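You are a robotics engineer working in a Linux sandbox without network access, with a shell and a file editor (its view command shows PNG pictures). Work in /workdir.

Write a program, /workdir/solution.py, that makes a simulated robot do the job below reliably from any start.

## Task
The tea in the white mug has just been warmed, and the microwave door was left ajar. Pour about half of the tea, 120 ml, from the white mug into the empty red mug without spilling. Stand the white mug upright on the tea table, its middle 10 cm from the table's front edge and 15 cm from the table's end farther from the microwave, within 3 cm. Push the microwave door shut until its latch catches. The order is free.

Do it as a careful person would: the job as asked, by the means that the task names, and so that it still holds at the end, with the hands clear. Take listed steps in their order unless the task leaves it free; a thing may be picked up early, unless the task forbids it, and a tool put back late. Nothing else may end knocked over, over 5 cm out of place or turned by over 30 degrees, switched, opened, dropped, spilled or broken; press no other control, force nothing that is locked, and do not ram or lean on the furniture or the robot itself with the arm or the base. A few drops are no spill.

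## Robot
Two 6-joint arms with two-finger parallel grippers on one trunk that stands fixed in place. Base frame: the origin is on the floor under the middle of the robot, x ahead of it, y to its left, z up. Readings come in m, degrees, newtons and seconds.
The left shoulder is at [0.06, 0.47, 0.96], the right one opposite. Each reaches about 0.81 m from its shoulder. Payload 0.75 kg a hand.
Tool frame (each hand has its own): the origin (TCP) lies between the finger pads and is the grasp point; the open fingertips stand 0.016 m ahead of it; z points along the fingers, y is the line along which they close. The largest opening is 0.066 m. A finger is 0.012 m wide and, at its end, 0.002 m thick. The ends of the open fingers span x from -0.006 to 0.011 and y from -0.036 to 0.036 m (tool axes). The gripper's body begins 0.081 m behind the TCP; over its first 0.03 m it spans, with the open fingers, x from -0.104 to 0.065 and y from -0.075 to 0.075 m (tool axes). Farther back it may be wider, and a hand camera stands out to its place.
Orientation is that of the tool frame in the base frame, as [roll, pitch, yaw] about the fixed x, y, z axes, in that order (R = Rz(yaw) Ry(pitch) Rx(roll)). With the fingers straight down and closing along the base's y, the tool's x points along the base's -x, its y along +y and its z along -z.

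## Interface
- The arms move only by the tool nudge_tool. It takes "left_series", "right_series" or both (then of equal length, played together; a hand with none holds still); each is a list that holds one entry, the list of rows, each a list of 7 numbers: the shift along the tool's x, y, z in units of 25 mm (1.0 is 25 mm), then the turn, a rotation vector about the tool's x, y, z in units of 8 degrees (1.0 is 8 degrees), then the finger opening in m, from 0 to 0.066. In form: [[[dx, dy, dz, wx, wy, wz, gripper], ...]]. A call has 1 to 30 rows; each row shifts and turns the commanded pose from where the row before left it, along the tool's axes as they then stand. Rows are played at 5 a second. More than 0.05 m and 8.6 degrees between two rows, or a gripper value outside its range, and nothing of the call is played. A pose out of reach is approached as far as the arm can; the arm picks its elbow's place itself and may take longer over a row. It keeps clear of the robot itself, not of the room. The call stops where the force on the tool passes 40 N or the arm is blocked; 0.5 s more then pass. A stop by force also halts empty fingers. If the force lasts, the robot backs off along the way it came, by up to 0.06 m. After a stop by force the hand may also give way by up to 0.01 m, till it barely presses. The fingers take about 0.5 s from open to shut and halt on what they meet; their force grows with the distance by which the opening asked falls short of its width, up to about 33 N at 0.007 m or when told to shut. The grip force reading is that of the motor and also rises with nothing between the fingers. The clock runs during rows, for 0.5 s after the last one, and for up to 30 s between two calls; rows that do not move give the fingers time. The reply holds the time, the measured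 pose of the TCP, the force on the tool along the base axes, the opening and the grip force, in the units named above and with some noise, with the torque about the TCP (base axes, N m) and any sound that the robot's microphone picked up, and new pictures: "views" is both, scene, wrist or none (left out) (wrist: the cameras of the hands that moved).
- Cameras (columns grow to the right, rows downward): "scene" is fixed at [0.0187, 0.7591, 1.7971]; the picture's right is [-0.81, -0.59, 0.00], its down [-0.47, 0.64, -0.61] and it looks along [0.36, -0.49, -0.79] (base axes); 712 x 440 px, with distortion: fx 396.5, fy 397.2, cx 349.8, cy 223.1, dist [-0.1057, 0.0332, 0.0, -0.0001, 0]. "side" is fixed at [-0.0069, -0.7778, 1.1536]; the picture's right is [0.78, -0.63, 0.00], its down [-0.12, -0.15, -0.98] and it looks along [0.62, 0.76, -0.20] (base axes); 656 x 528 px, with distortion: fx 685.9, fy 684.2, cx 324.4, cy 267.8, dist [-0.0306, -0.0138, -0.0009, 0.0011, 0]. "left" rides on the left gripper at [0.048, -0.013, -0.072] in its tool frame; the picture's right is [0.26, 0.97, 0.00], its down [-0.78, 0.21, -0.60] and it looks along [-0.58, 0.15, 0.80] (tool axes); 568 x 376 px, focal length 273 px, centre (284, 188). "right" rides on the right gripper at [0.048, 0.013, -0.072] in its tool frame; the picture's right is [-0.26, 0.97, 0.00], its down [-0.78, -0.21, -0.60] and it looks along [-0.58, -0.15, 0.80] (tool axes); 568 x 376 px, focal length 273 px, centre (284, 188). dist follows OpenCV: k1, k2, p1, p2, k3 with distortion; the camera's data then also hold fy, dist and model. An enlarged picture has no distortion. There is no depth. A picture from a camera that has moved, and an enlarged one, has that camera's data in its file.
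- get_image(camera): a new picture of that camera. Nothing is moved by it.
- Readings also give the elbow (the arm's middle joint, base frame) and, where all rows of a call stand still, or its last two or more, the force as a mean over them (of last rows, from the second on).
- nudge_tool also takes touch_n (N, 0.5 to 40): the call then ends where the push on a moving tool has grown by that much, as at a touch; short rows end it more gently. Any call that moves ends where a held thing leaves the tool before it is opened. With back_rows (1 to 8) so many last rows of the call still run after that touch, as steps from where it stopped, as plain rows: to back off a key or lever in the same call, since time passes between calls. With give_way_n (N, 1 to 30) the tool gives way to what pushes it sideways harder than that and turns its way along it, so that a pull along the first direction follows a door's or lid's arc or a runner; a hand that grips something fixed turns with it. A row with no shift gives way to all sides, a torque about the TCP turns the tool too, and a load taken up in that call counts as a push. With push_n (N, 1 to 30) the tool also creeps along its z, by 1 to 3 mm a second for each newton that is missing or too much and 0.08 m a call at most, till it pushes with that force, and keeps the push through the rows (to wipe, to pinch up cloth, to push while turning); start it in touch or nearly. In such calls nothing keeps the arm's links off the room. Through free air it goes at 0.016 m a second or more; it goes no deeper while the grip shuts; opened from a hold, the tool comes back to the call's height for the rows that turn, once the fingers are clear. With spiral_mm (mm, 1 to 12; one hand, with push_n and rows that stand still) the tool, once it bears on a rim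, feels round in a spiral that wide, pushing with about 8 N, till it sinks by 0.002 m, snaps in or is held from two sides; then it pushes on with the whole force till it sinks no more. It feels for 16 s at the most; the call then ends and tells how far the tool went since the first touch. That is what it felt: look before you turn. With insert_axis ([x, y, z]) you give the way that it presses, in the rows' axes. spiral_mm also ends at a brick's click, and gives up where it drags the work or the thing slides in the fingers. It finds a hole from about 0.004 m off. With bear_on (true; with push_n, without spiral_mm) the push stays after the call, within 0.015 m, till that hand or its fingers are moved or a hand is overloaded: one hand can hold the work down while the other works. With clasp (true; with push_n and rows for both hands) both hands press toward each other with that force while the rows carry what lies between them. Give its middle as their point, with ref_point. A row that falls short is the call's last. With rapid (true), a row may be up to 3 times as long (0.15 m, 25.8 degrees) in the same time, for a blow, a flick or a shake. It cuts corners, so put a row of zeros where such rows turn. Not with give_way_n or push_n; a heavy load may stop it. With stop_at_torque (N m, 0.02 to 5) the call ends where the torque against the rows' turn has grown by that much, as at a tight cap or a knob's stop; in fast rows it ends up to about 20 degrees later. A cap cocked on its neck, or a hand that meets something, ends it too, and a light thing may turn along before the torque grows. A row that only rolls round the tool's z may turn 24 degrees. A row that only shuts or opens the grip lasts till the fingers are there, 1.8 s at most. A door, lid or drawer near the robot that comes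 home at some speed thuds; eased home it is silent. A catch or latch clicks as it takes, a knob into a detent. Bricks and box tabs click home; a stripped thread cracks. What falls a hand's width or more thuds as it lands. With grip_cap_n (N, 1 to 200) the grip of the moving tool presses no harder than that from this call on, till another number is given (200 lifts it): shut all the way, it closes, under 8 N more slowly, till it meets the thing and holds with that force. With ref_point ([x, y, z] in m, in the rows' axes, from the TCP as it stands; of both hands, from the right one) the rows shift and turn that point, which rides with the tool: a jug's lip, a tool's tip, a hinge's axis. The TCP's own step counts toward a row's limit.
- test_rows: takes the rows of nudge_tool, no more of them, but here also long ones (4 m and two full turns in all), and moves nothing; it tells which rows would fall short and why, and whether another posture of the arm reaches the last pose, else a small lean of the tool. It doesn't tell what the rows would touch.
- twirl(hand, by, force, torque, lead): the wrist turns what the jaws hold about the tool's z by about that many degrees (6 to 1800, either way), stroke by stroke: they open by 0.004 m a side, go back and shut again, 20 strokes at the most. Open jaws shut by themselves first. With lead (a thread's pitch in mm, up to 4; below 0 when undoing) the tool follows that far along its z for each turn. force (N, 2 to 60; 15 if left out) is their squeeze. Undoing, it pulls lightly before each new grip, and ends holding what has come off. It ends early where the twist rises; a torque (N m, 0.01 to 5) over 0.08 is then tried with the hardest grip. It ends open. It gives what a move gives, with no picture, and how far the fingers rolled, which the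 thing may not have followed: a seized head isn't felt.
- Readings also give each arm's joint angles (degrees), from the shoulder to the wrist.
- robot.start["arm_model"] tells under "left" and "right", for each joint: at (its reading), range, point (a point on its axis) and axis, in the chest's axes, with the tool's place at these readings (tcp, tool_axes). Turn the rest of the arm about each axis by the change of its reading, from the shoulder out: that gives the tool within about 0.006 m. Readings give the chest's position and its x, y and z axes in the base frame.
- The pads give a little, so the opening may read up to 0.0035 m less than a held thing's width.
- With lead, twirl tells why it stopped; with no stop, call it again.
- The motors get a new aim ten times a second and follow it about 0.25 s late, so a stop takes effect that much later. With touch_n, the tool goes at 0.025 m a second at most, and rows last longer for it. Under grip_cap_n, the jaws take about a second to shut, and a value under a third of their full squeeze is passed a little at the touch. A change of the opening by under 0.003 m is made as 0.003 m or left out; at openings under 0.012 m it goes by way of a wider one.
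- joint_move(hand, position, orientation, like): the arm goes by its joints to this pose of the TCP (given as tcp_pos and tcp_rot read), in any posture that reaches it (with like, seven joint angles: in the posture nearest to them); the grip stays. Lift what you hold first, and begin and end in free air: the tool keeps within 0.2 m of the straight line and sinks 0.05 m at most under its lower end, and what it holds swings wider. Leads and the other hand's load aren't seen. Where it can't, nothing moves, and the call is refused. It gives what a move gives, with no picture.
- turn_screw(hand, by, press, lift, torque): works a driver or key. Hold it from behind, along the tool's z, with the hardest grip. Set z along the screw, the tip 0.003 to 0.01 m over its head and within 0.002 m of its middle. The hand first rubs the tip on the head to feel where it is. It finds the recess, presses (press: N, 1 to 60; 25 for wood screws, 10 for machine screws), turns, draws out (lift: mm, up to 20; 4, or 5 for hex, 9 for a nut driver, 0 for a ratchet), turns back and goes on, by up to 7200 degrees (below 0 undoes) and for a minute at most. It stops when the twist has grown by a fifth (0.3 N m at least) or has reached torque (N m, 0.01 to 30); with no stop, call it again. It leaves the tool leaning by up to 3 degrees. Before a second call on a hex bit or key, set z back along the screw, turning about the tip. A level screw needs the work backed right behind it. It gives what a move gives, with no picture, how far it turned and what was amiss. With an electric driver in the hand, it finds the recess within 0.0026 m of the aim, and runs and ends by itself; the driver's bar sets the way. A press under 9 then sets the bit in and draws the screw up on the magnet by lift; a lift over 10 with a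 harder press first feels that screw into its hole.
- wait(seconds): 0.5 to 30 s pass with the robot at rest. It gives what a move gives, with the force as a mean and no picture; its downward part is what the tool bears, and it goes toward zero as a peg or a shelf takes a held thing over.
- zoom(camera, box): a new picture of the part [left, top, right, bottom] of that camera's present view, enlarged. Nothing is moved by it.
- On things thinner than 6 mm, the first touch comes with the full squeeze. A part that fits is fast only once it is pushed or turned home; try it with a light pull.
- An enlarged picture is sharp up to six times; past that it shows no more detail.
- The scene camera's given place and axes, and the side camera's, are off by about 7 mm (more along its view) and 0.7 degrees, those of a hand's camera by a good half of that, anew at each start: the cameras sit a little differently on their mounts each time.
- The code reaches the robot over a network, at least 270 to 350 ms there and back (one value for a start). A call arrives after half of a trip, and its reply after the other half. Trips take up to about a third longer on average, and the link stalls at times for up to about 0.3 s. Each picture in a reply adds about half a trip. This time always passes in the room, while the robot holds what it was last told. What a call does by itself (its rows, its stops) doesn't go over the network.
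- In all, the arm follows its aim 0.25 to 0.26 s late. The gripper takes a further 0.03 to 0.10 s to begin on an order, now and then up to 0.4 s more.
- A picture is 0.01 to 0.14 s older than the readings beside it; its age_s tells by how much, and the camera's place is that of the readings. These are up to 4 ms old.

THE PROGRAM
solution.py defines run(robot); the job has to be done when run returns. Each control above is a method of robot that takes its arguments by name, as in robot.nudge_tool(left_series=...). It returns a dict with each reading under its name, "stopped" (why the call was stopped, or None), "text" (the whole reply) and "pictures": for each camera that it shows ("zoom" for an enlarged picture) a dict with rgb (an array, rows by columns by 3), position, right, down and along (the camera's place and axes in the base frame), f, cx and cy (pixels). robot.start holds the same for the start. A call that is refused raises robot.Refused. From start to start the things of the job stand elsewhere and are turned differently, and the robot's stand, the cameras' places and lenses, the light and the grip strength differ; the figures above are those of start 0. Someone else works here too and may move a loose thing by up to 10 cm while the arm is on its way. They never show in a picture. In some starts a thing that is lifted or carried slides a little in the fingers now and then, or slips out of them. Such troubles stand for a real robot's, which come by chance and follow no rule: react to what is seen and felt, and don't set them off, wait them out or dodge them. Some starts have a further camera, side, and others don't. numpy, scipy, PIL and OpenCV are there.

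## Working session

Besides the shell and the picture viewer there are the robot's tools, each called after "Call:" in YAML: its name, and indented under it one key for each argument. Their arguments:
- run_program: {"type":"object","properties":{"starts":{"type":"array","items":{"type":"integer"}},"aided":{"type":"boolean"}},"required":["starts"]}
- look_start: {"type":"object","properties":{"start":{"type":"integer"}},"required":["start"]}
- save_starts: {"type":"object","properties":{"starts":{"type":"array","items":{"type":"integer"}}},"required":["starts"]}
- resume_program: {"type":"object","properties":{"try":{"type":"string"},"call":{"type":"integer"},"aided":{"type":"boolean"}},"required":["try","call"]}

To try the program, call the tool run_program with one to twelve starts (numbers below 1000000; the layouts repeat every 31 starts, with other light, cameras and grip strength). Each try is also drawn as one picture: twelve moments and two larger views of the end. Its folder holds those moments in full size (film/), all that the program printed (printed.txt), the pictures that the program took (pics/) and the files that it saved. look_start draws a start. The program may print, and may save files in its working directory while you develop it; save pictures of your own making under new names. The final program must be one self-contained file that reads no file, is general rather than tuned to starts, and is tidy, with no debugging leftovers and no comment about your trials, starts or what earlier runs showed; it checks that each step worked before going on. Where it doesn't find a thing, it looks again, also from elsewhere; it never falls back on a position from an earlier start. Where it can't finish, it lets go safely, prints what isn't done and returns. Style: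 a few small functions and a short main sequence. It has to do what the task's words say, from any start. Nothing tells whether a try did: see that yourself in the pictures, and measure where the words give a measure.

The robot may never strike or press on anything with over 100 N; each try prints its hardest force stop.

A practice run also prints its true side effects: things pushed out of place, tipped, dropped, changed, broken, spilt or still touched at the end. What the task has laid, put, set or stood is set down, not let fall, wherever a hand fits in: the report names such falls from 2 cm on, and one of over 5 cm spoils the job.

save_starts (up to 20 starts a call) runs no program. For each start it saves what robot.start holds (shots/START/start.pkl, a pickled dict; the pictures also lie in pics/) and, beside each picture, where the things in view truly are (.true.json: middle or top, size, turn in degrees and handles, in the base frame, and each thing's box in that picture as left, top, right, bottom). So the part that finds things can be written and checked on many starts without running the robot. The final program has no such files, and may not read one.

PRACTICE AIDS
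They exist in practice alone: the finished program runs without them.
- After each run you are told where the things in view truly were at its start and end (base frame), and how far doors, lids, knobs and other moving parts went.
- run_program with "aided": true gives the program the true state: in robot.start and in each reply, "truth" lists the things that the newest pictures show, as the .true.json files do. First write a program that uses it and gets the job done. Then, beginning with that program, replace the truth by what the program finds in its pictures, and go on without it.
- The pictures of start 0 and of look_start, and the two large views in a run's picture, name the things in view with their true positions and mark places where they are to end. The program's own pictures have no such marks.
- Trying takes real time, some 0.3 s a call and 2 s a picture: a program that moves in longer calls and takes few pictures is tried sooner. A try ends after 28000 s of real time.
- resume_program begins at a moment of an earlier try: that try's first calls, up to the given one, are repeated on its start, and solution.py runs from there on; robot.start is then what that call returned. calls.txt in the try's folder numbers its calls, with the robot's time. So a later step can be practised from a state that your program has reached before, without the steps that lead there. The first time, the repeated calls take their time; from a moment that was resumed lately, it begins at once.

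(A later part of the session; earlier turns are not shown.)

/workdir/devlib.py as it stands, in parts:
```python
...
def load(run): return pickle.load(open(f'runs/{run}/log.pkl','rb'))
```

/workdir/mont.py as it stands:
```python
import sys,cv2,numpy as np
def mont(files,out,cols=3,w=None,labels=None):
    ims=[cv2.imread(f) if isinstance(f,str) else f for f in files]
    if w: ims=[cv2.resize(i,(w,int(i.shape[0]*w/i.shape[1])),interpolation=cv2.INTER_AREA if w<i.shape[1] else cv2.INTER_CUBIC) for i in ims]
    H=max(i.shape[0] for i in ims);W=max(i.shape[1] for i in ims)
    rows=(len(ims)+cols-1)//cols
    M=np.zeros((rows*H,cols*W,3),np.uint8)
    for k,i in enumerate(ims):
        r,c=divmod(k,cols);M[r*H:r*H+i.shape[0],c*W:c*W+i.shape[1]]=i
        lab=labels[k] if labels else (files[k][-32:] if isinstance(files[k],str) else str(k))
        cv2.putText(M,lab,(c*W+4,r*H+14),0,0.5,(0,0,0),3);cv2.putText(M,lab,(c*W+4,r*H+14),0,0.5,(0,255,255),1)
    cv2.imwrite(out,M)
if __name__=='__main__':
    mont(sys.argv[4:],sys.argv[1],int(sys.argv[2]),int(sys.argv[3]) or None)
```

Call:
run_program:
  starts: [36,51,42,48,40]
  aided: true

```text
start 36: the program ran to its end; ended at 144 s after 78 calls; force stops 2, the hardest at 40 N; side effects: mug broken; picture: runs/011_start36/film.png
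truly, at the start (base frame, m): mug middle [0.547, 0.023, 0.827], turned 180.0 degrees; mug middle [0.495, -0.114, 0.827], turned -173.0 degrees; microwave door middle [0.602, -0.129, 0.916], turned to 20.0 degrees (shut 0.0, open 100.0); microwave power dial middle [0.63, -0.353, 0.967], turned to 180.0 degrees (shut 0.0, open 180.0); teaspoon middle [0.51, -0.289, 0.787], turned -90.0 degrees; microwave timer dial middle [0.63, -0.353, 0.874], turned to 0.0 degrees (shut 0.0, open 300.0); sponge middle [0.611, -0.424, 0.796]
truly, at the end (base frame, m): mug middle [0.544, 0.243, 0.827], turned 172.0 degrees; mug middle [-9.667, 69.523, -59.973], turned 124.0 degrees; tea table top [0.56, -0.05, 0.78], turned 90.0 degrees; microwave door middle [0.658, -0.134, 0.916], turned to -0.0 degrees (shut 0.0, open 100.0); microwave power dial middle [0.63, -0.353, 0.967], turned to 180.0 degrees (shut 0.0, open 180.0); microwave timer dial middle [0.63, -0.353, 0.874], turned to 0.0 degrees (shut 0.0, open 300.0); teaspoon middle [0.51, -0.289, 0.787], turned -90.0 degrees; mug middle [0.8, -0.132, 1.087], turned 90.0 degrees; sponge middle [0.611, -0.424, 0.796]; kettle switch middle [0.713, 0.193, 0.818], turned to 0.0 degrees (shut 0.0, open 14.0); kettle lid middle [0.811, 0.245, 0.995], turned to -0.0 degrees (shut 0.0, open 82.0)
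truly, parts that move: microwave door turns from 0 (shut) to 100 (open) degrees: 20 at the start, -0 to 20 on the way, -0 at the end; microwave power dial turns from 0 (shut) to 180 (open) degrees: 180 at the start, 180 to 180 on the way, 180 at the end; microwave timer dial turns from 0 (shut) to 300 (open) degrees: 0 at the start, 0 to 0 on the way, 0 at the end; kettle lid turns from 0 (shut) to 82 (open) degrees: -0 at the start, -0 to -0 on the way, -0 at the end; kettle switch turns from 0 (shut) to 14 (open) degrees: 0 at the start, 0 to 0 on the way, 0 at the end; microwave turntable turns from 0 (shut) to 90 (open) degrees: 0 at the start, 0 to 0 on the way, 0 at the end
Not done: pouring the tea, because the left arm was stopped: stopped in row 3 (left hand): the force on the tool passed its limit at 40 N (the readings are from after the stop); the commanded pose is now the measured one.

start 51: the program ran to its end; ended at 61 s after 35 calls; force stops 0; side effects: none; picture: runs/011_start51/film.png
truly, at the start (base frame, m): mug middle [0.526, 0.019, 0.827], turned 180.0 degrees; mug middle [0.511, -0.107, 0.827], turned -139.0 degrees; microwave door middle [0.602, -0.129, 0.916], turned to 20.0 degrees (shut 0.0, open 100.0); microwave power dial middle [0.63, -0.353, 0.967], turned to 180.0 degrees (shut 0.0, open 180.0); teaspoon middle [0.51, -0.273, 0.787], turned -90.0 degrees
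truly, at the end (base frame, m): mug middle [0.526, 0.019, 0.827], turned 180.0 degrees; mug middle [0.511, -0.107, 0.827], turned -139.0 degrees; tea table top [0.56, -0.05, 0.78], turned 90.0 degrees; microwave door middle [0.658, -0.134, 0.916], turned to -0.0 degrees (shut 0.0, open 100.0); microwave power dial middle [0.63, -0.353, 0.967], turned to 180.0 degrees (shut 0.0, open 180.0); kettle switch middle [0.713, 0.193, 0.818], turned to 0.0 degrees (shut 0.0, open 14.0); microwave timer dial middle [0.63, -0.353, 0.874], turned to 0.0 degrees (shut 0.0, open 300.0); mug middle [0.8, -0.132, 1.087], turned 90.0 degrees; kettle lid middle [0.811, 0.245, 0.995], turned to -0.0 degrees (shut 0.0, open 82.0); teaspoon middle [0.51, -0.273, 0.787], turned -90.0 degrees; kettle middle [0.81, 0.217, 0.894], turned -90.0 degrees; sponge middle [0.611, -0.424, 0.796]; kettle base middle [0.81, 0.248, 0.791], turned -90.0 degrees; microwave turntable middle [0.793, -0.142, 0.828], turned to 0.0 degrees (shut 0.0, open 90.0)
truly, parts that move: microwave door turns from 0 (shut) to 100 (open) degrees: 20 at the start, -0 to 20 on the way, -0 at the end; microwave power dial turns from 0 (shut) to 180 (open) degrees: 180 at the start, 180 to 180 on the way, 180 at the end; kettle lid turns from 0 (shut) to 82 (open) degrees: -0 at the start, -0 to -0 on the way, -0 at the end; kettle switch turns from 0 (shut) to 14 (open) degrees: 0 at the start, 0 to 0 on the way, 0 at the end; microwave timer dial turns from 0 (shut) to 300 (open) degrees: 0 at the start, 0 to 0 on the way, 0 at the end; microwave turntable turns from 0 (shut) to 90 (open) degrees: 0 at the start, 0 to 0 on the way, 0 at the end
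Not done: pouring the tea, because the white mug's handle is out of reach.
Not done: standing the white mug, because the white mug's handle is out of reach.

start 42: the program ran to its end; ended at 151 s after 81 calls; force stops 0; side effects: none; picture: runs/011_start42/film.png
truly, at the start (base frame, m): mug middle [0.595, 0.126, 0.827], turned 180.0 degrees; mug middle [0.581, 0.004, 0.827], turned -110.0 degrees; tea table top [0.61, 0.05, 0.78], turned 90.0 degrees; microwave door middle [0.652, -0.029, 0.916], turned to 20.0 degrees (shut 0.0, open 100.0); teaspoon middle [0.56, -0.166, 0.787], turned -90.0 degrees
truly, at the end (base frame, m): mug middle [0.598, 0.343, 0.827], turned 180.0 degrees; mug middle [0.581, 0.004, 0.827], turned -110.0 degrees; tea table top [0.61, 0.05, 0.78], turned 90.0 degrees; microwave door middle [0.708, -0.034, 0.916], turned to -0.0 degrees (shut 0.0, open 100.0); microwave power dial middle [0.68, -0.253, 0.967], turned to 180.0 degrees (shut 0.0, open 180.0); microwave timer dial middle [0.68, -0.253, 0.874], turned to 0.0 degrees (shut 0.0, open 300.0); mug middle [0.85, -0.032, 1.087], turned 90.0 degrees; teaspoon middle [0.56, -0.166, 0.787], turned -90.0 degrees; sponge middle [0.661, -0.324, 0.796]; microwave turntable middle [0.843, -0.042, 0.828], turned to 0.0 degrees (shut 0.0, open 90.0); kettle switch middle [0.763, 0.293, 0.818], turned to 0.0 degrees (shut 0.0, open 14.0); kettle lid middle [0.861, 0.345, 0.995], turned to -0.0 degrees (shut 0.0, open 82.0)
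truly, parts that move: microwave door turns from 0 (shut) to 100 (open) degrees: 20 at the start, -0 to 20 on the way, -0 at the end; kettle switch turns from 0 (shut) to 14 (open) degrees: 0 at the start, 0 to 0 on the way, 0 at the end; kettle lid turns from 0 (shut) to 82 (open) degrees: -0 at the start, -0 to -0 on the way, -0 at the end; microwave power dial turns from 0 (shut) to 180 (open) degrees: 180 at the start, 180 to 180 on the way, 180 at the end; microwave timer dial turns from 0 (shut) to 300 (open) degrees: 0 at the start, 0 to 0 on the way, 0 at the end; microwave turntable turns from 0 (shut) to 90 (open) degrees: 0 at the start, 0 to 0 on the way, 0 at the end

start 48: the program ran to its end; ended at 137 s after 69 calls; force stops 0; side effects: none; picture: runs/011_start48/film.png
truly, at the start (base frame, m): mug middle [0.552, 0.245, 0.827], turned 180.0 degrees; mug middle [0.572, 0.008, 0.827], turned 64.0 degrees; tea table top [0.56, -0.05, 0.78], turned 90.0 degrees; microwave door middle [0.602, -0.129, 0.916], turned to 20.0 degrees (shut 0.0, open 100.0); teaspoon middle [0.51, -0.178, 0.787], turned -90.0 degrees; microwave power dial middle [0.63, -0.353, 0.967], turned to 180.0 degrees (shut 0.0, open 180.0)
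truly, at the end (base frame, m): mug middle [0.544, 0.246, 0.827], turned 178.0 degrees; mug middle [0.572, 0.008, 0.827], turned 64.0 degrees; tea table top [0.56, -0.05, 0.78], turned 90.0 degrees; microwave door middle [0.658, -0.134, 0.916], turned to -0.0 degrees (shut 0.0, open 100.0); microwave power dial middle [0.63, -0.353, 0.967], turned to 180.0 degrees (shut 0.0, open 180.0); mug middle [0.8, -0.132, 1.087], turned 90.0 degrees; microwave timer dial middle [0.63, -0.353, 0.874], turned to 0.0 degrees (shut 0.0, open 300.0); teaspoon middle [0.51, -0.178, 0.787], turned -90.0 degrees; microwave turntable middle [0.793, -0.142, 0.828], turned to 0.0 degrees (shut 0.0, open 90.0); kettle switch middle [0.713, 0.193, 0.818], turned to 0.0 degrees (shut 0.0, open 14.0); sponge middle [0.611, -0.424, 0.796]; kettle lid middle [0.811, 0.245, 0.995], turned to -0.0 degrees (shut 0.0, open 82.0)
truly, parts that move: microwave door turns from 0 (shut) to 100 (open) degrees: 20 at the start, -0 to 20 on the way, -0 at the end; microwave power dial turns from 0 (shut) to 180 (open) degrees: 180 at the start, 180 to 180 on the way, 180 at the end; kettle lid turns from 0 (shut) to 82 (open) degrees: -0 at the start, -0 to -0 on the way, -0 at the end; kettle switch turns from 0 (shut) to 14 (open) degrees: 0 at the start, 0 to 0 on the way, 0 at the end; microwave timer dial turns from 0 (shut) to 300 (open) degrees: 0 at the start, 0 to 0 on the way, 0 at the end; microwave turntable turns from 0 (shut) to 90 (open) degrees: 0 at the start, 0 to 0 on the way, 0 at the end

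start 40: the program ran to its end; ended at 158 s after 83 calls; force stops 0; side effects: none; picture: runs/011_start40/film.png
truly, at the start (base frame, m): mug middle [0.548, 0.394, 0.827], turned -180.0 degrees; mug middle [0.565, 0.145, 0.827], turned -153.0 degrees; tea table top [0.61, 0.05, 0.78], turned 90.0 degrees; microwave door middle [0.652, -0.029, 0.916], turned to 20.0 degrees (shut 0.0, open 100.0); teaspoon middle [0.602, -0.03, 0.787], turned -90.0 degrees
truly, at the end (base frame, m): mug middle [0.6, 0.342, 0.827], turned 179.0 degrees; mug middle [0.565, 0.145, 0.827], turned -153.0 degrees; tea table top [0.61, 0.05, 0.78], turned 90.0 degrees; microwave door middle [0.708, -0.034, 0.916], turned to -0.0 degrees (shut 0.0, open 100.0); mug middle [0.85, -0.032, 1.087], turned 90.0 degrees; microwave power dial middle [0.681, -0.253, 0.967], turned to 180.0 degrees (shut 0.0, open 180.0); teaspoon middle [0.602, -0.03, 0.787], turned -90.0 degrees; microwave timer dial middle [0.681, -0.253, 0.874], turned to 0.0 degrees (shut 0.0, open 300.0); microwave turntable middle [0.844, -0.042, 0.828], turned to 0.0 degrees (shut 0.0, open 90.0); kettle switch middle [0.763, 0.293, 0.818], turned to 0.0 degrees (shut 0.0, open 14.0); kettle lid middle [0.86, 0.345, 0.995], turned to -0.0 degrees (shut 0.0, open 82.0)
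truly, parts that move: microwave door turns from 0 (shut) to 100 (open) degrees: 20 at the start, -0 to 20 on the way, -0 at the end; kettle switch turns from 0 (shut) to 14 (open) degrees: 0 at the start, 0 to 0 on the way, 0 at the end; kettle lid turns from 0 (shut) to 82 (open) degrees: -0 at the start, -0 to -0 on the way, -0 at the end; microwave power dial turns from 0 (shut) to 180 (open) degrees: 180 at the start, 180 to 180 on the way, 180 at the end; microwave timer dial turns from 0 (shut) to 300 (open) degrees: 0 at the start, 0 to 0 on the way, 0 at the end; microwave turntable turns from 0 (shut) to 90 (open) degrees: 0 at the start, 0 to 0 on the way, 0 at the end
```

```bash
cd /workdir; grep -n -v "push" runs/011_start36/notes.txt | tail -75 | cut -c1-220 | sed 's/  */ /g'
```

```text
84:[55] way (8, 0) None
85:[55] way (25, 10) (np.float64(57.0), np.float64(-19.0))
86:[55] way (18, 10) (np.float64(55.0), np.float64(-27.0))
87:[55] way (30, 20) (np.float64(65.0), np.float64(-21.0))
88:[55] way (24, 20) (np.float64(63.0), np.float64(-28.0))
89:[55] way (38, 30) (np.float64(68.0), np.float64(-22.0))
90:[55] way (45, 40) (np.float64(68.0), np.float64(-25.0))
91:[55] way (0, 0) None
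92:[56] mv l t 98.9 [ 0.41 -0.156 0.983] err [ 0.2 46.1 -57.5] [ 12.1 -27.1 -24. ] q [ 49. 42. 71. -105. -33. 55.] F [-7.6, 7.2, -2.1] 0.0095 stopped in row 5 (left hand): the force on the tool passed its l
93:[57] mv l t 100.7 [ 0.417 -0.105 0.943] err [ -0.2 4.8 -27.3] [2.3 2.5 0.1] q [ 48. 42. 74. -101. -33. 45.] F [-3.8, 2.7, -1.0] 0.0095 stopped in row 3 (left hand): the force on the tool passed its limit 
94:[57] Traceback (most recent call last):
95: File "solution.py", line 821, in pour
96: if not (line_up(rig, way, first, 0.026) and line_up(rig, way, first, 0.014)):
97: ~~~~~~~^^^^^^^^^^^^^^^^^^^^^^^^
98: File "solution.py", line 804, in line_up
99: tilt_to(rig, way, tilt, gap)
100: ~~~~~~~^^^^^^^^^^^^^^^^^^^^^
101: File "solution.py", line 799, in tilt_to
102: carry(rig, *(pouring(rig, way, step, gap) for step in steps), within=gap / 4)
103: ~~~~~^^^^^^^^^^^^^^^^^^^^^^^^^^^^^^^^^^^^^^^^^^^^^^^^^^^^^^^^^^^^^^^^^^^^^^^^
104: File "solution.py", line 724, in carry
105: rig.go("left", *with_mug(rig, poses), within=within, pace=0.012, swing=3)
106: ~~~~~~^^^^^^^^^^^^^^^^^^^^^^^^^^^^^^^^^^^^^^^^^^^^^^^^^^^^^^^^^^^^^^^^^^^
107: File "solution.py", line 519, in go
108: raise Trouble(f"the {side} arm was stopped: {self.reply['stopped']}")
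109:<run_path>.Trouble: the left arm was stopped: stopped in row 5 (left hand): the force on the tool passed its limit at 40 N (the readings are from after the stop); the commanded pose is now the measured one
110:
111:During handling of the above exception, another exception occurred:
112:
113:Traceback (most recent call last):
114: File "solution.py", line 909, in run
115: step(rig)
116: ~~~~^^^^^
117: File "solution.py", line 852, in serve
118: if not pour(rig, tea, rest):
119: ~~~~^^^^^^^^^^^^^^^^
120: File "solution.py", line 830, in pour
121: tilt_to(rig, way, 0, 0.035)
122: ~~~~~~~^^^^^^^^^^^^^^^^^^^^
123: File "solution.py", line 799, in tilt_to
124: carry(rig, *(pouring(rig, way, step, gap) for step in steps), within=gap / 4)
125: ~~~~~^^^^^^^^^^^^^^^^^^^^^^^^^^^^^^^^^^^^^^^^^^^^^^^^^^^^^^^^^^^^^^^^^^^^^^^^
126: File "solution.py", line 724, in carry
127: rig.go("left", *with_mug(rig, poses), within=within, pace=0.012, swing=3)
128: ~~~~~~^^^^^^^^^^^^^^^^^^^^^^^^^^^^^^^^^^^^^^^^^^^^^^^^^^^^^^^^^^^^^^^^^^^
129: File "solution.py", line 519, in go
130: raise Trouble(f"the {side} arm was stopped: {self.reply['stopped']}")
131:<run_path>.Trouble: the left arm was stopped: stopped in row 3 (left hand): the force on the tool passed its limit at 40 N (the readings are from after the stop); the commanded pose is now the measured one
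132:
133:[59] mv l t 110.1 [0.501 0.233 0.849] err [ -5. 6.6 -32.2] [2.5 3.7 0.1] q [ 9. 35. 114. -81. -51. -4.] F [-11.5, 1.7, 3.9] 0.0095 
134:[60] mv l t 111.6 [0.501 0.233 0.849] err [ -3.6 1.4 -19.4] [ 0.6 2. -0.2] q [ 9. 34. 114. -79. -53. -5.] F [14.4, -2.3, -17.4] 0.0095 
135:[61] mv l t 112.9 [0.501 0.233 0.849] err [-0.5 0.1 -0.3] [-0.3 0.1 0.4] q [ 9. 32. 115. -78. -53. -5.] F [13.0, -1.5, -16.8] 0.0095 
136:[62] match 21 held 1.00 0.77 [ 0.5574 0.2336 0.8146 -3.2509 -1.5658 177.0235] [ 0.0032 -0.0039 0.0014 1.9772 -2.9628 -2.0913]
137:[63] mv l t 114.9 [0.503 0.234 0.839] err [-0.3 -0.2 -0.1] [-0.2 -0.1 0. ] q [ 10. 31. 115. -78. -48. -3.] F [1.2, 0.8, -16.1] 0.0095 
138:[64] mv l t 116.4 [0.503 0.234 0.834] err [ 0.4 -1.1 2.9] [ 0.1 -0.5 0. ] q [ 10. 32. 115. -77. -48. -4.] F [-12.1, 0.9, 2.1] 0.0095 
139:[64] down 0.02497 0.8034 [-12.1, 0.9, 2.1]
140:[65] mv l t 117.9 [0.503 0.234 0.832] err [ 1. 1.6 -0.3] [ 0.2 -0. 0.2] q [ 10. 32. 114. -78. -48. -4.] F [-10.1, 0.8, 2.3] 0.0095 
141:[65] down 0.02336 0.7981 [-10.1, 0.8, 2.3]
142:[66] mv l t 119.5 [0.503 0.234 0.827] err [ 0.1 -0.5 -0.6] [0.1 0.1 0.1] q [ 10. 33. 114. -77. -48. -5.] F [-11.0, 2.4, 3.2] 0.0095 
143:[66] down 0.01812 0.7925 [-11.0, 2.4, 3.2]
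144:[67] mv l t 121 [0.503 0.234 0.821] err [ 2.2 1.2 -0.7] [-0.5 -0.1 0.3] q [ 10. 34. 114. -76. -49. -6.] F [-10.7, 0.5, 3.5] 0.0095 
145:[67] down 0.01245 0.7867 [-10.7, 0.5, 3.5]
146:[68] mv l t 122.5 [0.503 0.234 0.815] err [ 0.5 -0.5 -0.5] [-0.3 0. 0.1] q [ 10. 35. 114. -75. -49. -7.] F [1.5, 0.3, 1.2] 0.0095 
147:[68] down 0.006742 0.7812 [1.5, 0.3, 1.2]
148:[69] mv l t 124 [0.503 0.234 0.81 ] err [-0.5 -1. 2. ] [ 0. -0.3 -0.3] q [ 10. 36. 114. -75. -49. -8.] F [-9.0, 0.6, 7.4] 0.0095 
149:[69] down 0.001207 0.7785 [-9.0, 0.6, 7.4]
150:[70] mv l t 125.6 [0.503 0.234 0.807] err [ 3.4 -1. 4.7] [-0.4 -1. -0. ] q [ 10. 36. 113. -74. -49. -9.] F [-13.7, 0.5, 9.5] 0.0095 
151:[70] down -0.001528 0.7792 [-13.7, 0.5, 9.5]
152:[72] mv l t 130.8 [0.486 0.282 0.84 ] err [-1.7 2.6 -7.7] [-0.1 0.9 0.5] q [ 3. 30. 121. -80. -53. -8.] F [11.3, -2.0, -11.8] 0.0262 
153:[74] mv l t 134.9 [0.458 0.347 0.947] err [2.5 4.8 1.8] [-0.1 -0.1 0.4] q [ -9. 9. 124. -100. -60. 11.] F [7.9, -0.6, -7.2] 0.0661 
154:[75] mv l t 137.4 [0.38 0.3 1.12] err [-0.4 -0.7 1.9] [-0.3 0.1 -0.2] q [ 1. -21. 121. -114. -63. 50.] F [2.0, -0.6, -7.7] 0.0661 
155:[77] mv l t 143.2 [0.385 0.364 1.025] err [ 2.5 0.6 -6.3] [ 0.2 1.4 -0.1] q [ 13. -10. 110. 8. 70. -10.] F [14.3, -4.5, 3.5] 0.0661 
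156:[78] match 22 table 0.73 0.97 [ 0.4566 0.3916 0.78 0. 0. -0.2862] 
157:[78] match 23 white 1.00 0.84 [ 0.5648 0.2361 0.78 0. 0. 159.2795] 
158:[78] placed [ 0.0026 -0.003 0. ]
```

```bash
cd /workdir; grep -n -v "push" runs/011_start51/notes.txt | tail -48 | cut -c1-200 | sed 's/  */ /g'
```

```text
38:[25] wall red [36. 37. 38. 40. 42. 46. 45.]
39:[25] match 9 red 1.00 0.75 [ 0.5276 -0.0959 0.78 0. 0. -1.9538] 
40:[26] mv r t 48 [ 0.484 -0.239 1.123] err [ 0.6 -4.1 -2. ] [-0.1 0.6 -0.6] q [ 4. 14. 91. 82. 84. 59.] F [-17.3, -0.9, -3.0] 0.066 
41:[27] match 10 table 0.82 0.97 [0.4563 0.39 0.78 0. 0. 0.0239] 
42:[27] match 11 red 1.00 0.68 [ 0.5287 -0.0947 0.78 0. 0. -2.7049] 
43:[28] mv l t 50.2 [0.497 0.299 1.038] err [-3.2 -2.8 2.3] [ 0.2 -0. -0.5] q [ 17. 17. 71. 9. 85. -49.] F [-15.0, 4.0, -5.1] 0.066 
44:[29] match 12 table 0.34 0.91 [0.454 0.3894 0.78 0. 0. 0.1486] 
45:[29] handle 7.186282
46:[29] wall white [48. 52. 54. 55. 56. 57. 57.]
47:[29] match 13 white 0.71 0.98 [ 0.5469 0.0124 0.78 0. 0. -49.2988] 
48:[30] mv l t 53.6 [0.489 0.127 1.014] err [ 0.1 -2.6 0.2] [ 0.1 0.3 -0.2] q [ 35. 24. 66. 12. 70. -33.] F [-13.2, 10.2, -3.8] 0.066 
49:[31] match 14 white 1.00 0.81 [ 0.5421 0.0111 0.78 0. 0. -50.5931] 
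50:[31] level 15 white 59.5 step 20.9
51:[31] Traceback (most recent call last):
52: File "solution.py", line 909, in run
53: step(rig)
54: ~~~~^^^^^
55: File "solution.py", line 849, in serve
56: tea = take_white(rig)
57: File "solution.py", line 731, in take_white
58: grasp_white(rig)
59: ~~~~~~~~~~~^^^^^
60: File "solution.py", line 693, in grasp_white
61: raise Trouble("the white mug's handle is out of reach")
62:<run_path>.Trouble: the white mug's handle is out of reach
63:
64:[32] mv l t 56.5 [0.493 0.305 1.038] err [ 1.6 -2.7 -4.6] [-0.1 0.1 0.2] q [ 17. 16. 75. 10. 82. -49.] F [11.5, -4.6, -0.8] 0.066 
65:[33] match 16 table 0.34 0.92 [0.4507 0.3923 0.78 0. 0. 0.3428] 
66:[33] handle 7.7812686
67:[33] wall white [45. 47. 49. 51. 51. 51. 52.]
68:[33] match 17 white 0.71 0.98 [ 0.5445 0.0157 0.78 0. 0. -48.1918] 
69:[34] mv l t 59.9 [0.486 0.13 1.014] err [-3.1 0.1 0.5] [-0.2 0. -0.2] q [ 34. 22. 70. 13. 67. -34.] F [-14.7, 9.7, -3.6] 0.066 
70:[35] match 18 white 1.00 0.82 [ 0.5385 0.0137 0.78 0. 0. -47.7261] 
71:[35] level 19 white 59.5 step 19.32
72:[35] Traceback (most recent call last):
73: File "solution.py", line 909, in run
74: step(rig)
75: ~~~~^^^^^
76: File "solution.py", line 891, in stand_white
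77: take_white(rig)
78: ~~~~~~~~~~^^^^^
79: File "solution.py", line 731, in take_white
80: grasp_white(rig)
81: ~~~~~~~~~~~^^^^^
82: File "solution.py", line 693, in grasp_white
83: raise Trouble("the white mug's handle is out of reach")
84:<run_path>.Trouble: the white mug's handle is out of reach
85:
```

View /workdir/runs/011_start36/film.png

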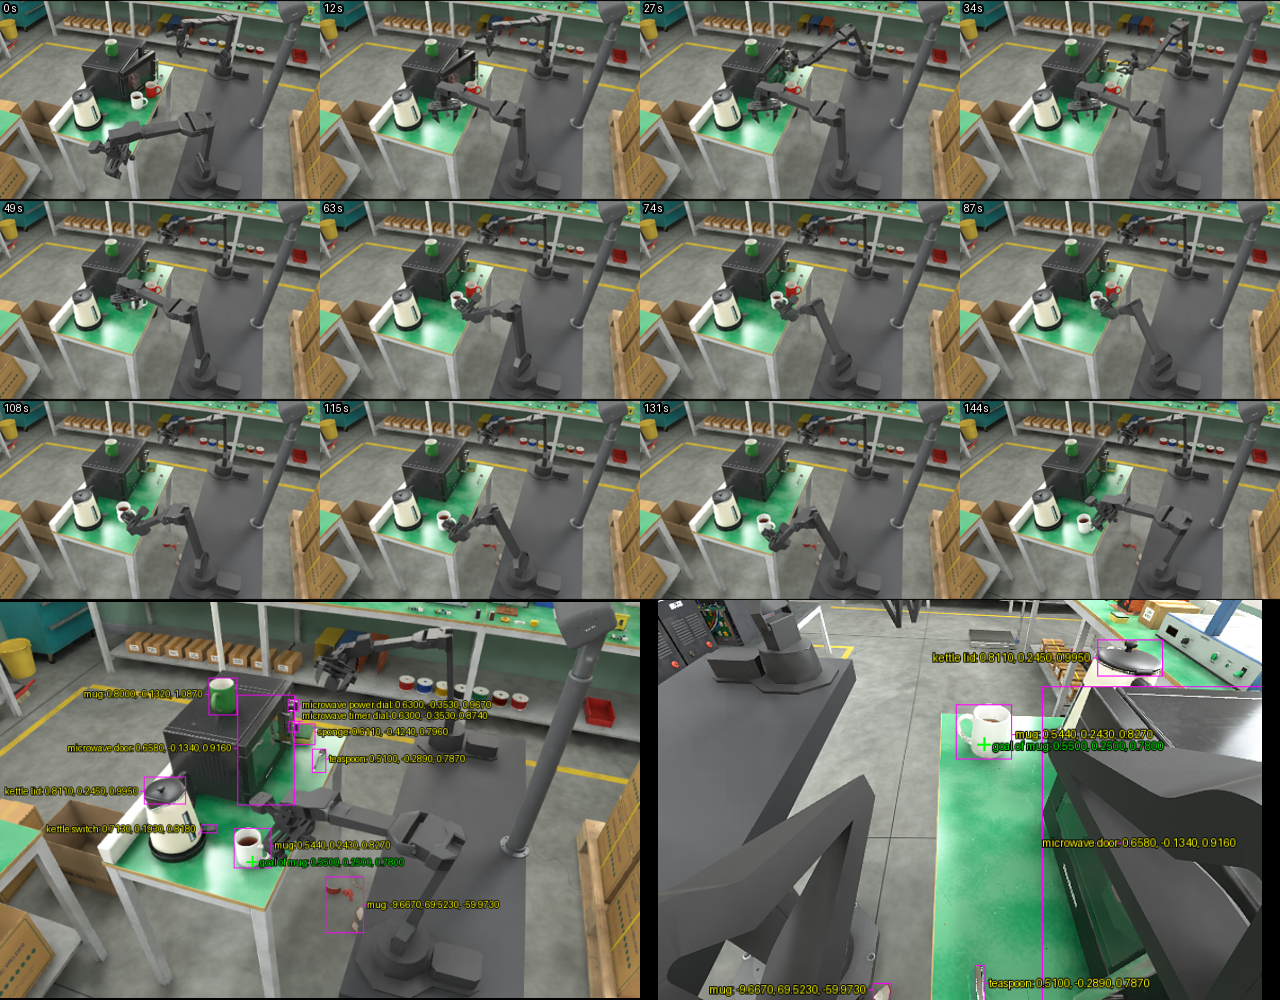

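```bash
cd /workdir; sed -n 36,93p runs/011_start36/notes.txt | grep -v " way " | cut -c1-220 | sed 's/  */ /g'; python - <<'E'
import pickle,numpy as np
np.set_printoptions(precision=2,suppress=True,linewidth=200)
s,L=pickle.load(open('runs/011_start36/log.pkl','rb'))
for i in (52,53,55,56):
    n,kw,o=L[i]
    print(i+1,n,o['text'][:900] if i>=55 else '')
    if 'left_series' in kw and i>=55: print(np.array(kw['left_series'][0]))
E
```

```text
[24] mv r t 47 [ 0.469 -0.255 1.124] err [-0.3 0.4 -0.5] [-0.1 0.3 -0.6] q [ 3. 11. 95. 81. 84. 53.] F [-13.2, -0.4, -2.2] 0.0661 
[25] match 10 table 0.86 0.90 [0.4513 0.3868 0.78 0. 0. 0.2272] 
[25] match 11 red 1.00 0.66 [ 0.5129 -0.1114 0.78 0. 0. -1.6465] 
[26] mv l t 49.5 [0.488 0.295 1.039] err [-2.4 -1. -0.7] [-0.1 0. -0.5] q [ 16. 17. 72. 12. 88. -48.] F [-15.4, 4.7, -3.6] 0.0661 
[27] match 12 table 0.33 0.95 [0.4486 0.3855 0.78 0. 0. 0.3552] 
[27] handle 13.91064
[27] wall white [60. 64. 68. 69. 69. 69. 69.]
[27] match 13 white 0.79 0.85 [ 0.5649 0.0146 0.78 0. 0. -177.406 ] 
[28] mv l t 52.8 [0.504 0.129 1.014] err [ 0.3 -1.9 1.2] [-0.1 -0.1 -0.2] q [ 31. 28. 59. 15. 76. -34.] F [-17.2, 10.2, -5.3] 0.0661 
[29] match 14 white 1.00 0.85 [ 0.5623 0.0142 0.78 0. 0. -179.2042] 
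[29] level 15 white 59.5 step 25.9
[30] mv l t 56.2 [0.38 0.3 1.12] err [ 1.6 -4.5 -0.1] [-0.3 -0.7 0.2] q [ 18. -10. 92. 18. 84. -46.] F [12.6, -4.8, 5.7] 0.0661 
[32] mv l t 63.1 [0.451 0.145 0.939] err [-7.5 0.1 -1.4] [ 0.1 0.9 -0.4] q [ 24. 15. 117. -83. -38. 18.] F [-10.3, 6.2, 2.8] 0.0661 
[33] mv l t 64.2 [0.451 0.145 0.939] err [-0.4 -0.9 -1.5] [-0.1 0.1 -0.2] q [ 24. 16. 116. -82. -38. 17.] F [-11.5, 5.5, 3.8] 0.0661 
[34] match 16 white 0.61 0.84 [ 0.5705 0.0147 0.781 0. 0. -178.2585] 
[35] mv l t 66.5 [0.467 0.119 0.876] err [-1.3 -3.8 -1.6] [ 0.2 -0. -0. ] q [ 28. 27. 113. -69. -38. 5.] F [-9.9, 5.6, 5.7] 0.0661 
[36] match 17 white 0.85 0.85 [ 0.5692 0.0146 0.7809 0. 0. -179.343 ] 
[37] mv l t 68.6 [0.487 0.066 0.846] err [-1.4 -2. -0.9] [-0.2 0. -0.3] q [ 32. 37. 101. -68. -36. 7.] F [-10.5, 7.7, 5.0] 0.0661 
[38] match 18 white 0.72 0.75 [ 0.5692 0.0145 0.7813 0. 0. 179.8228] 
[40] mv l t 72.9 [0.493 0.05 0.837] err [-0.3 -2.4 -2.6] [ 0. -0.2 -0.4] q [ 33. 41. 96. -70. -35. 10.] F [-11.1, 8.2, 5.3] 0.0281 
[41] mv l t 74 [0.493 0.05 0.837] err [ 0.5 -0.1 -5.1] [0.2 0.5 0.1] q [ 33. 41. 96. -70. -35. 10.] F [11.5, -7.4, -8.5] 0.0281 
[42] mv l t 75.2 [0.493 0.05 0.837] err [-0.1 1. -3.5] [0.2 0.3 0.3] q [ 33. 40. 97. -70. -35. 10.] F [12.7, -7.5, -10.7] 0.0281 
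[43] mv l t 76.3 [0.493 0.05 0.837] err [-1.4 0.2 -1.4] [-0. 0.5 -0.1] q [ 33. 40. 97. -70. -35. 10.] F [1.7, -2.0, -9.5] 0.0281 
[44] mv l t 77.8 [0.498 0.036 0.829] err [-1.1 -1.6 6.1] [-0.2 -0.3 0.1] q [ 34. 42. 94. -70. -34. 11.] F [-10.6, 8.3, 6.2] 0.0281 
[45] mv l t 78.9 [0.498 0.036 0.829] err [ 0. -1.5 -0.9] [ 0.1 0.1 -0. ] q [ 34. 43. 93. -71. -34. 12.] F [-12.7, 8.1, 6.3] 0.0281 
[46] mv l t 80.2 [0.503 0.023 0.822] err [-1.9 -1.8 -0.3] [-0.1 0.2 -0.1] q [ 35. 45. 90. -71. -33. 13.] F [-11.7, 9.8, 6.5] 0.0281 
[47] mv l t 81.3 [0.503 0.023 0.822] err [ 1.8 -0.7 0.3] [-0.1 -0.2 -0. ] q [ 35. 46. 89. -71. -33. 13.] F [-12.2, 7.5, 6.9] 0.0281 
[48] mv l t 82.7 [0.506 0.013 0.816] err [-1.8 -2.5 -0.8] [-0.2 -0. -0.4] q [ 36. 48. 86. -71. -32. 14.] F [-11.8, 9.4, 6.7] 0.0281 
[49] mv l t 83.8 [0.506 0.013 0.816] err [-0.4 0.8 -3.2] [ 0.5 0.6 -0.1] q [ 35. 48. 86. -73. -32. 16.] F [0.5, 1.0, -1.9] 0.0281 
[50] mv l t 85 [0.506 0.013 0.816] err [ 1.1 -0.5 -0.7] [-0.2 -0.1 0.2] q [ 36. 48. 86. -71. -32. 13.] F [9.9, -7.3, -7.5] 0.0277 
[51] gap 0.0095 33.7
[52] mv l t 89.2 [0.507 0.012 0.831] err [-0.8 -0.2 -5.6] [0.1 0.9 0.3] q [ 36. 46. 87. -73. -31. 16.] F [16.2, -10.0, -19.4] 0.0095 
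[53] mv l t 92.1 [0.506 0.013 0.941] err [0.4 1.7 0.3] [0. 0.4 0.3] q [ 34. 35. 82. -102. -37. 41.] F [1.5, -2.2, -15.2] 0.0095 
[54] mv l t 95.9 [ 0.417 -0.1 0.939] err [-0.9 -0.5 2.9] [-0.1 -0. 0.1] q [ 46. 42. 68. -110. -41. 49.] F [-16.2, 17.0, -2.7] 0.0095 
[55] match 19 held 1.00 0.84 [ 0.4779 -0.1133 0.9065 3.3869 -0.2124 157.8108] [ 0.0009 -0.005 0.0007 -1.1639 -5.1246 0.5221]
[55] match 20 red 0.72 0.86 [ 0.5159 -0.1113 0.78 0. 0. -1.1342] 
[56] mv l t 98.9 [ 0.41 -0.156 0.983] err [ 0.2 46.1 -57.5] [ 12.1 -27.1 -24. ] q [ 49. 42. 71. -105. -33. 55.] F [-7.6, 7.2, -2.1] 0.0095 stopped in row 5 (left hand): the force on the tool passed its limi
[57] mv l t 100.7 [ 0.417 -0.105 0.943] err [ -0.2 4.8 -27.3] [2.3 2.5 0.1] q [ 48. 42. 74. -101. -33. 45.] F [-3.8, 2.7, -1.0] 0.0095 stopped in row 3 (left hand): the force on the tool passed its limit at 
53 nudge_tool 
54 nudge_tool 
56 nudge_tool time: 98.9
left_tcp_pos: [0.4144, -0.0988, 0.9268]
left_tcp_rot: [134.1, 47.8, 39.7]
left_force: [-7.6, 7.2, -2.1]
left_torque: [0.06, 0.15, 0.36]
left_finger_gap: 0.0095
left_grip_force: 33.1
left_joint angles: [48.9, 42.4, 0.0, 71.4, -105.1, -33.4, 55.3]
left_elbow: [0.2217, 0.2838, 1.141]
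right_tcp_pos: [0.4645, -0.2557, 1.1243]
right_tcp_rot: [116.8, -66.3, 155.2]
right_force: [2.5, -0.2, 0.5]
right_torque: [0.0, -0.02, -0.01]
right_finger_gap: 0.0661
right_grip_force: 0.0
right_joint angles: [2.5, 11.1, 0.0, 94.8, 80.7, 84.8, 53.3]
right_elbow: [0.1759, -0.465, 1.2429]
left joints allow a turn about the tool's z of: [230.0, -120.0]
chest position: [0.0, -0.0, 0.9601]
chest axes: [[1.0, 0.0, -0.0001], [0.0, 1.0, 0.0], [0.0001, 0.0, 1.0]]
stops so far: 1, the hardest at 40 N
stopped in row 5 (left hand): the force on the tool passed its limit at 40 N (the readings are from after the s
[[-0.41  0.23 -0.13 -0.29  0.04 -0.35  0.  ]
 [-0.55  0.39 -0.2  -0.31 -0.02 -0.22  0.  ]
 [-0.2   0.08  0.04 -0.21  0.03 -0.31  0.  ]
 [-0.12  0.01  0.09 -0.19  0.05 -0.32  0.  ]
 [-0.12  0.    0.09 -0.19  0.05 -0.32  0.  ]
 [-0.12 -0.    0.09 -0.19  0.05 -0.32  0.  ]
 [-0.37  0.21  0.04 -0.12 -0.04 -0.23  0.  ]
 [-0.19  0.04  0.05 -0.07  0.   -0.33  0.  ]
 [-0.19  0.03  0.05 -0.07  0.   -0.33  0.  ]
 [-0.08  0.    0.11 -0.06  0.01 -0.34  0.  ]
 [-0.06 -0.01  0.12 -0.06  0.01 -0.35  0.  ]
 [-0.04 -0.02  0.13 -0.06  0.02 -0.35  0.  ]
 [ 0.25 -0.07  0.25 -0.04  0.06 -0.37  0.  ]
 [ 0.27 -0.07  0.26 -0.04  0.07 -0.37  0.  ]
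 [ 0.   -0.01  0.14 -0.07  0.   -0.34  0.  ]
 [-0.11  0.03  0.08 -0.07 -0.08 -0.37  0.  ]
 [-0.09  0.03  0.08 -0.07 -0.06 -0.31  0.  ]
 [-0.09  0.02  0.08 -0.07 -0.06 -0.31  0.  ]]
57 nudge_tool time: 100.7
left_tcp_pos: [0.4224, -0.0894, 0.9178]
left_tcp_rot: [129.5, 43.7, 35.1]
left_force: [-3.8, 2.7, -1.0]
left_torque: [0.04, 0.21, 0.28]
left_finger_gap: 0.0095
left_grip_force: 33.0
left_joint angles: [47.9, 42.4, 0.0, 73.7, -100.8, -32.7, 44.9]
left_elbow: [0.2249, 0.2871, 1.141]
right_tcp_pos: [0.464, -0.2558, 1.1242]
right_tcp_rot: [116.6, -66.1, 155.4]
right_force: [2.5, -0.6, 0.7]
right_torque: [-0.08, 0.04, 0.03]
right_finger_gap: 0.0661
right_grip_force: 0.0
right_joint angles: [2.5, 11.1, 0.0, 94.8, 80.7, 84.8, 53.1]
right_elbow: [0.1759, -0.465, 1.2429]
left joints allow a turn about the tool's z of: [220.0, -130.0]
chest position: [0.0, -0.0, 0.9601]
chest axes: [[1.0, 0.0, -0.0001], [0.0, 1.0, 0.0], [0.0001, 0.0, 1.0]]
stops so far: 2, the hardest at 40 N
stopped in row 3 (left hand): the force on the tool passed its limit at 40 N (the readings are from after the s
[[-0.24  0.46 -0.51 -0.23 -0.05  0.37  0.  ]
 [-0.48  0.49 -0.39 -0.25 -0.12  0.38  0.  ]
 [-0.08  0.2  -0.15 -0.14 -0.04  0.3   0.  ]]
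```

```bash
cd /workdir; python mont.py v/a.jpg 2 700 runs/011_start36/ov01[89].jpg runs/011_start36/ov020.jpg runs/011_start51/ov01[34].jpg; ls runs/011_start36/film; cat runs/011_start36/calls.txt | sed -n 50,60p | cut -c1-200
```

```text
00_0s.png
01_12s.png
02_27s.png
03_34s.png
04_49s.png
05_63s.png
06_74s.png
07_87s.png
08_108s.png
09_115s.png
10_131s.png
11_144s.png
50 85.0 s nudge_tool
51 87.1 s nudge_tool
52 89.2 s nudge_tool
53 92.1 s nudge_tool
54 95.9 s nudge_tool
55 96.3 s zoom
56 98.9 s nudge_tool
57 100.7 s nudge_tool
58 107.7 s nudge_tool
59 110.1 s nudge_tool
60 111.6 s nudge_tool
```

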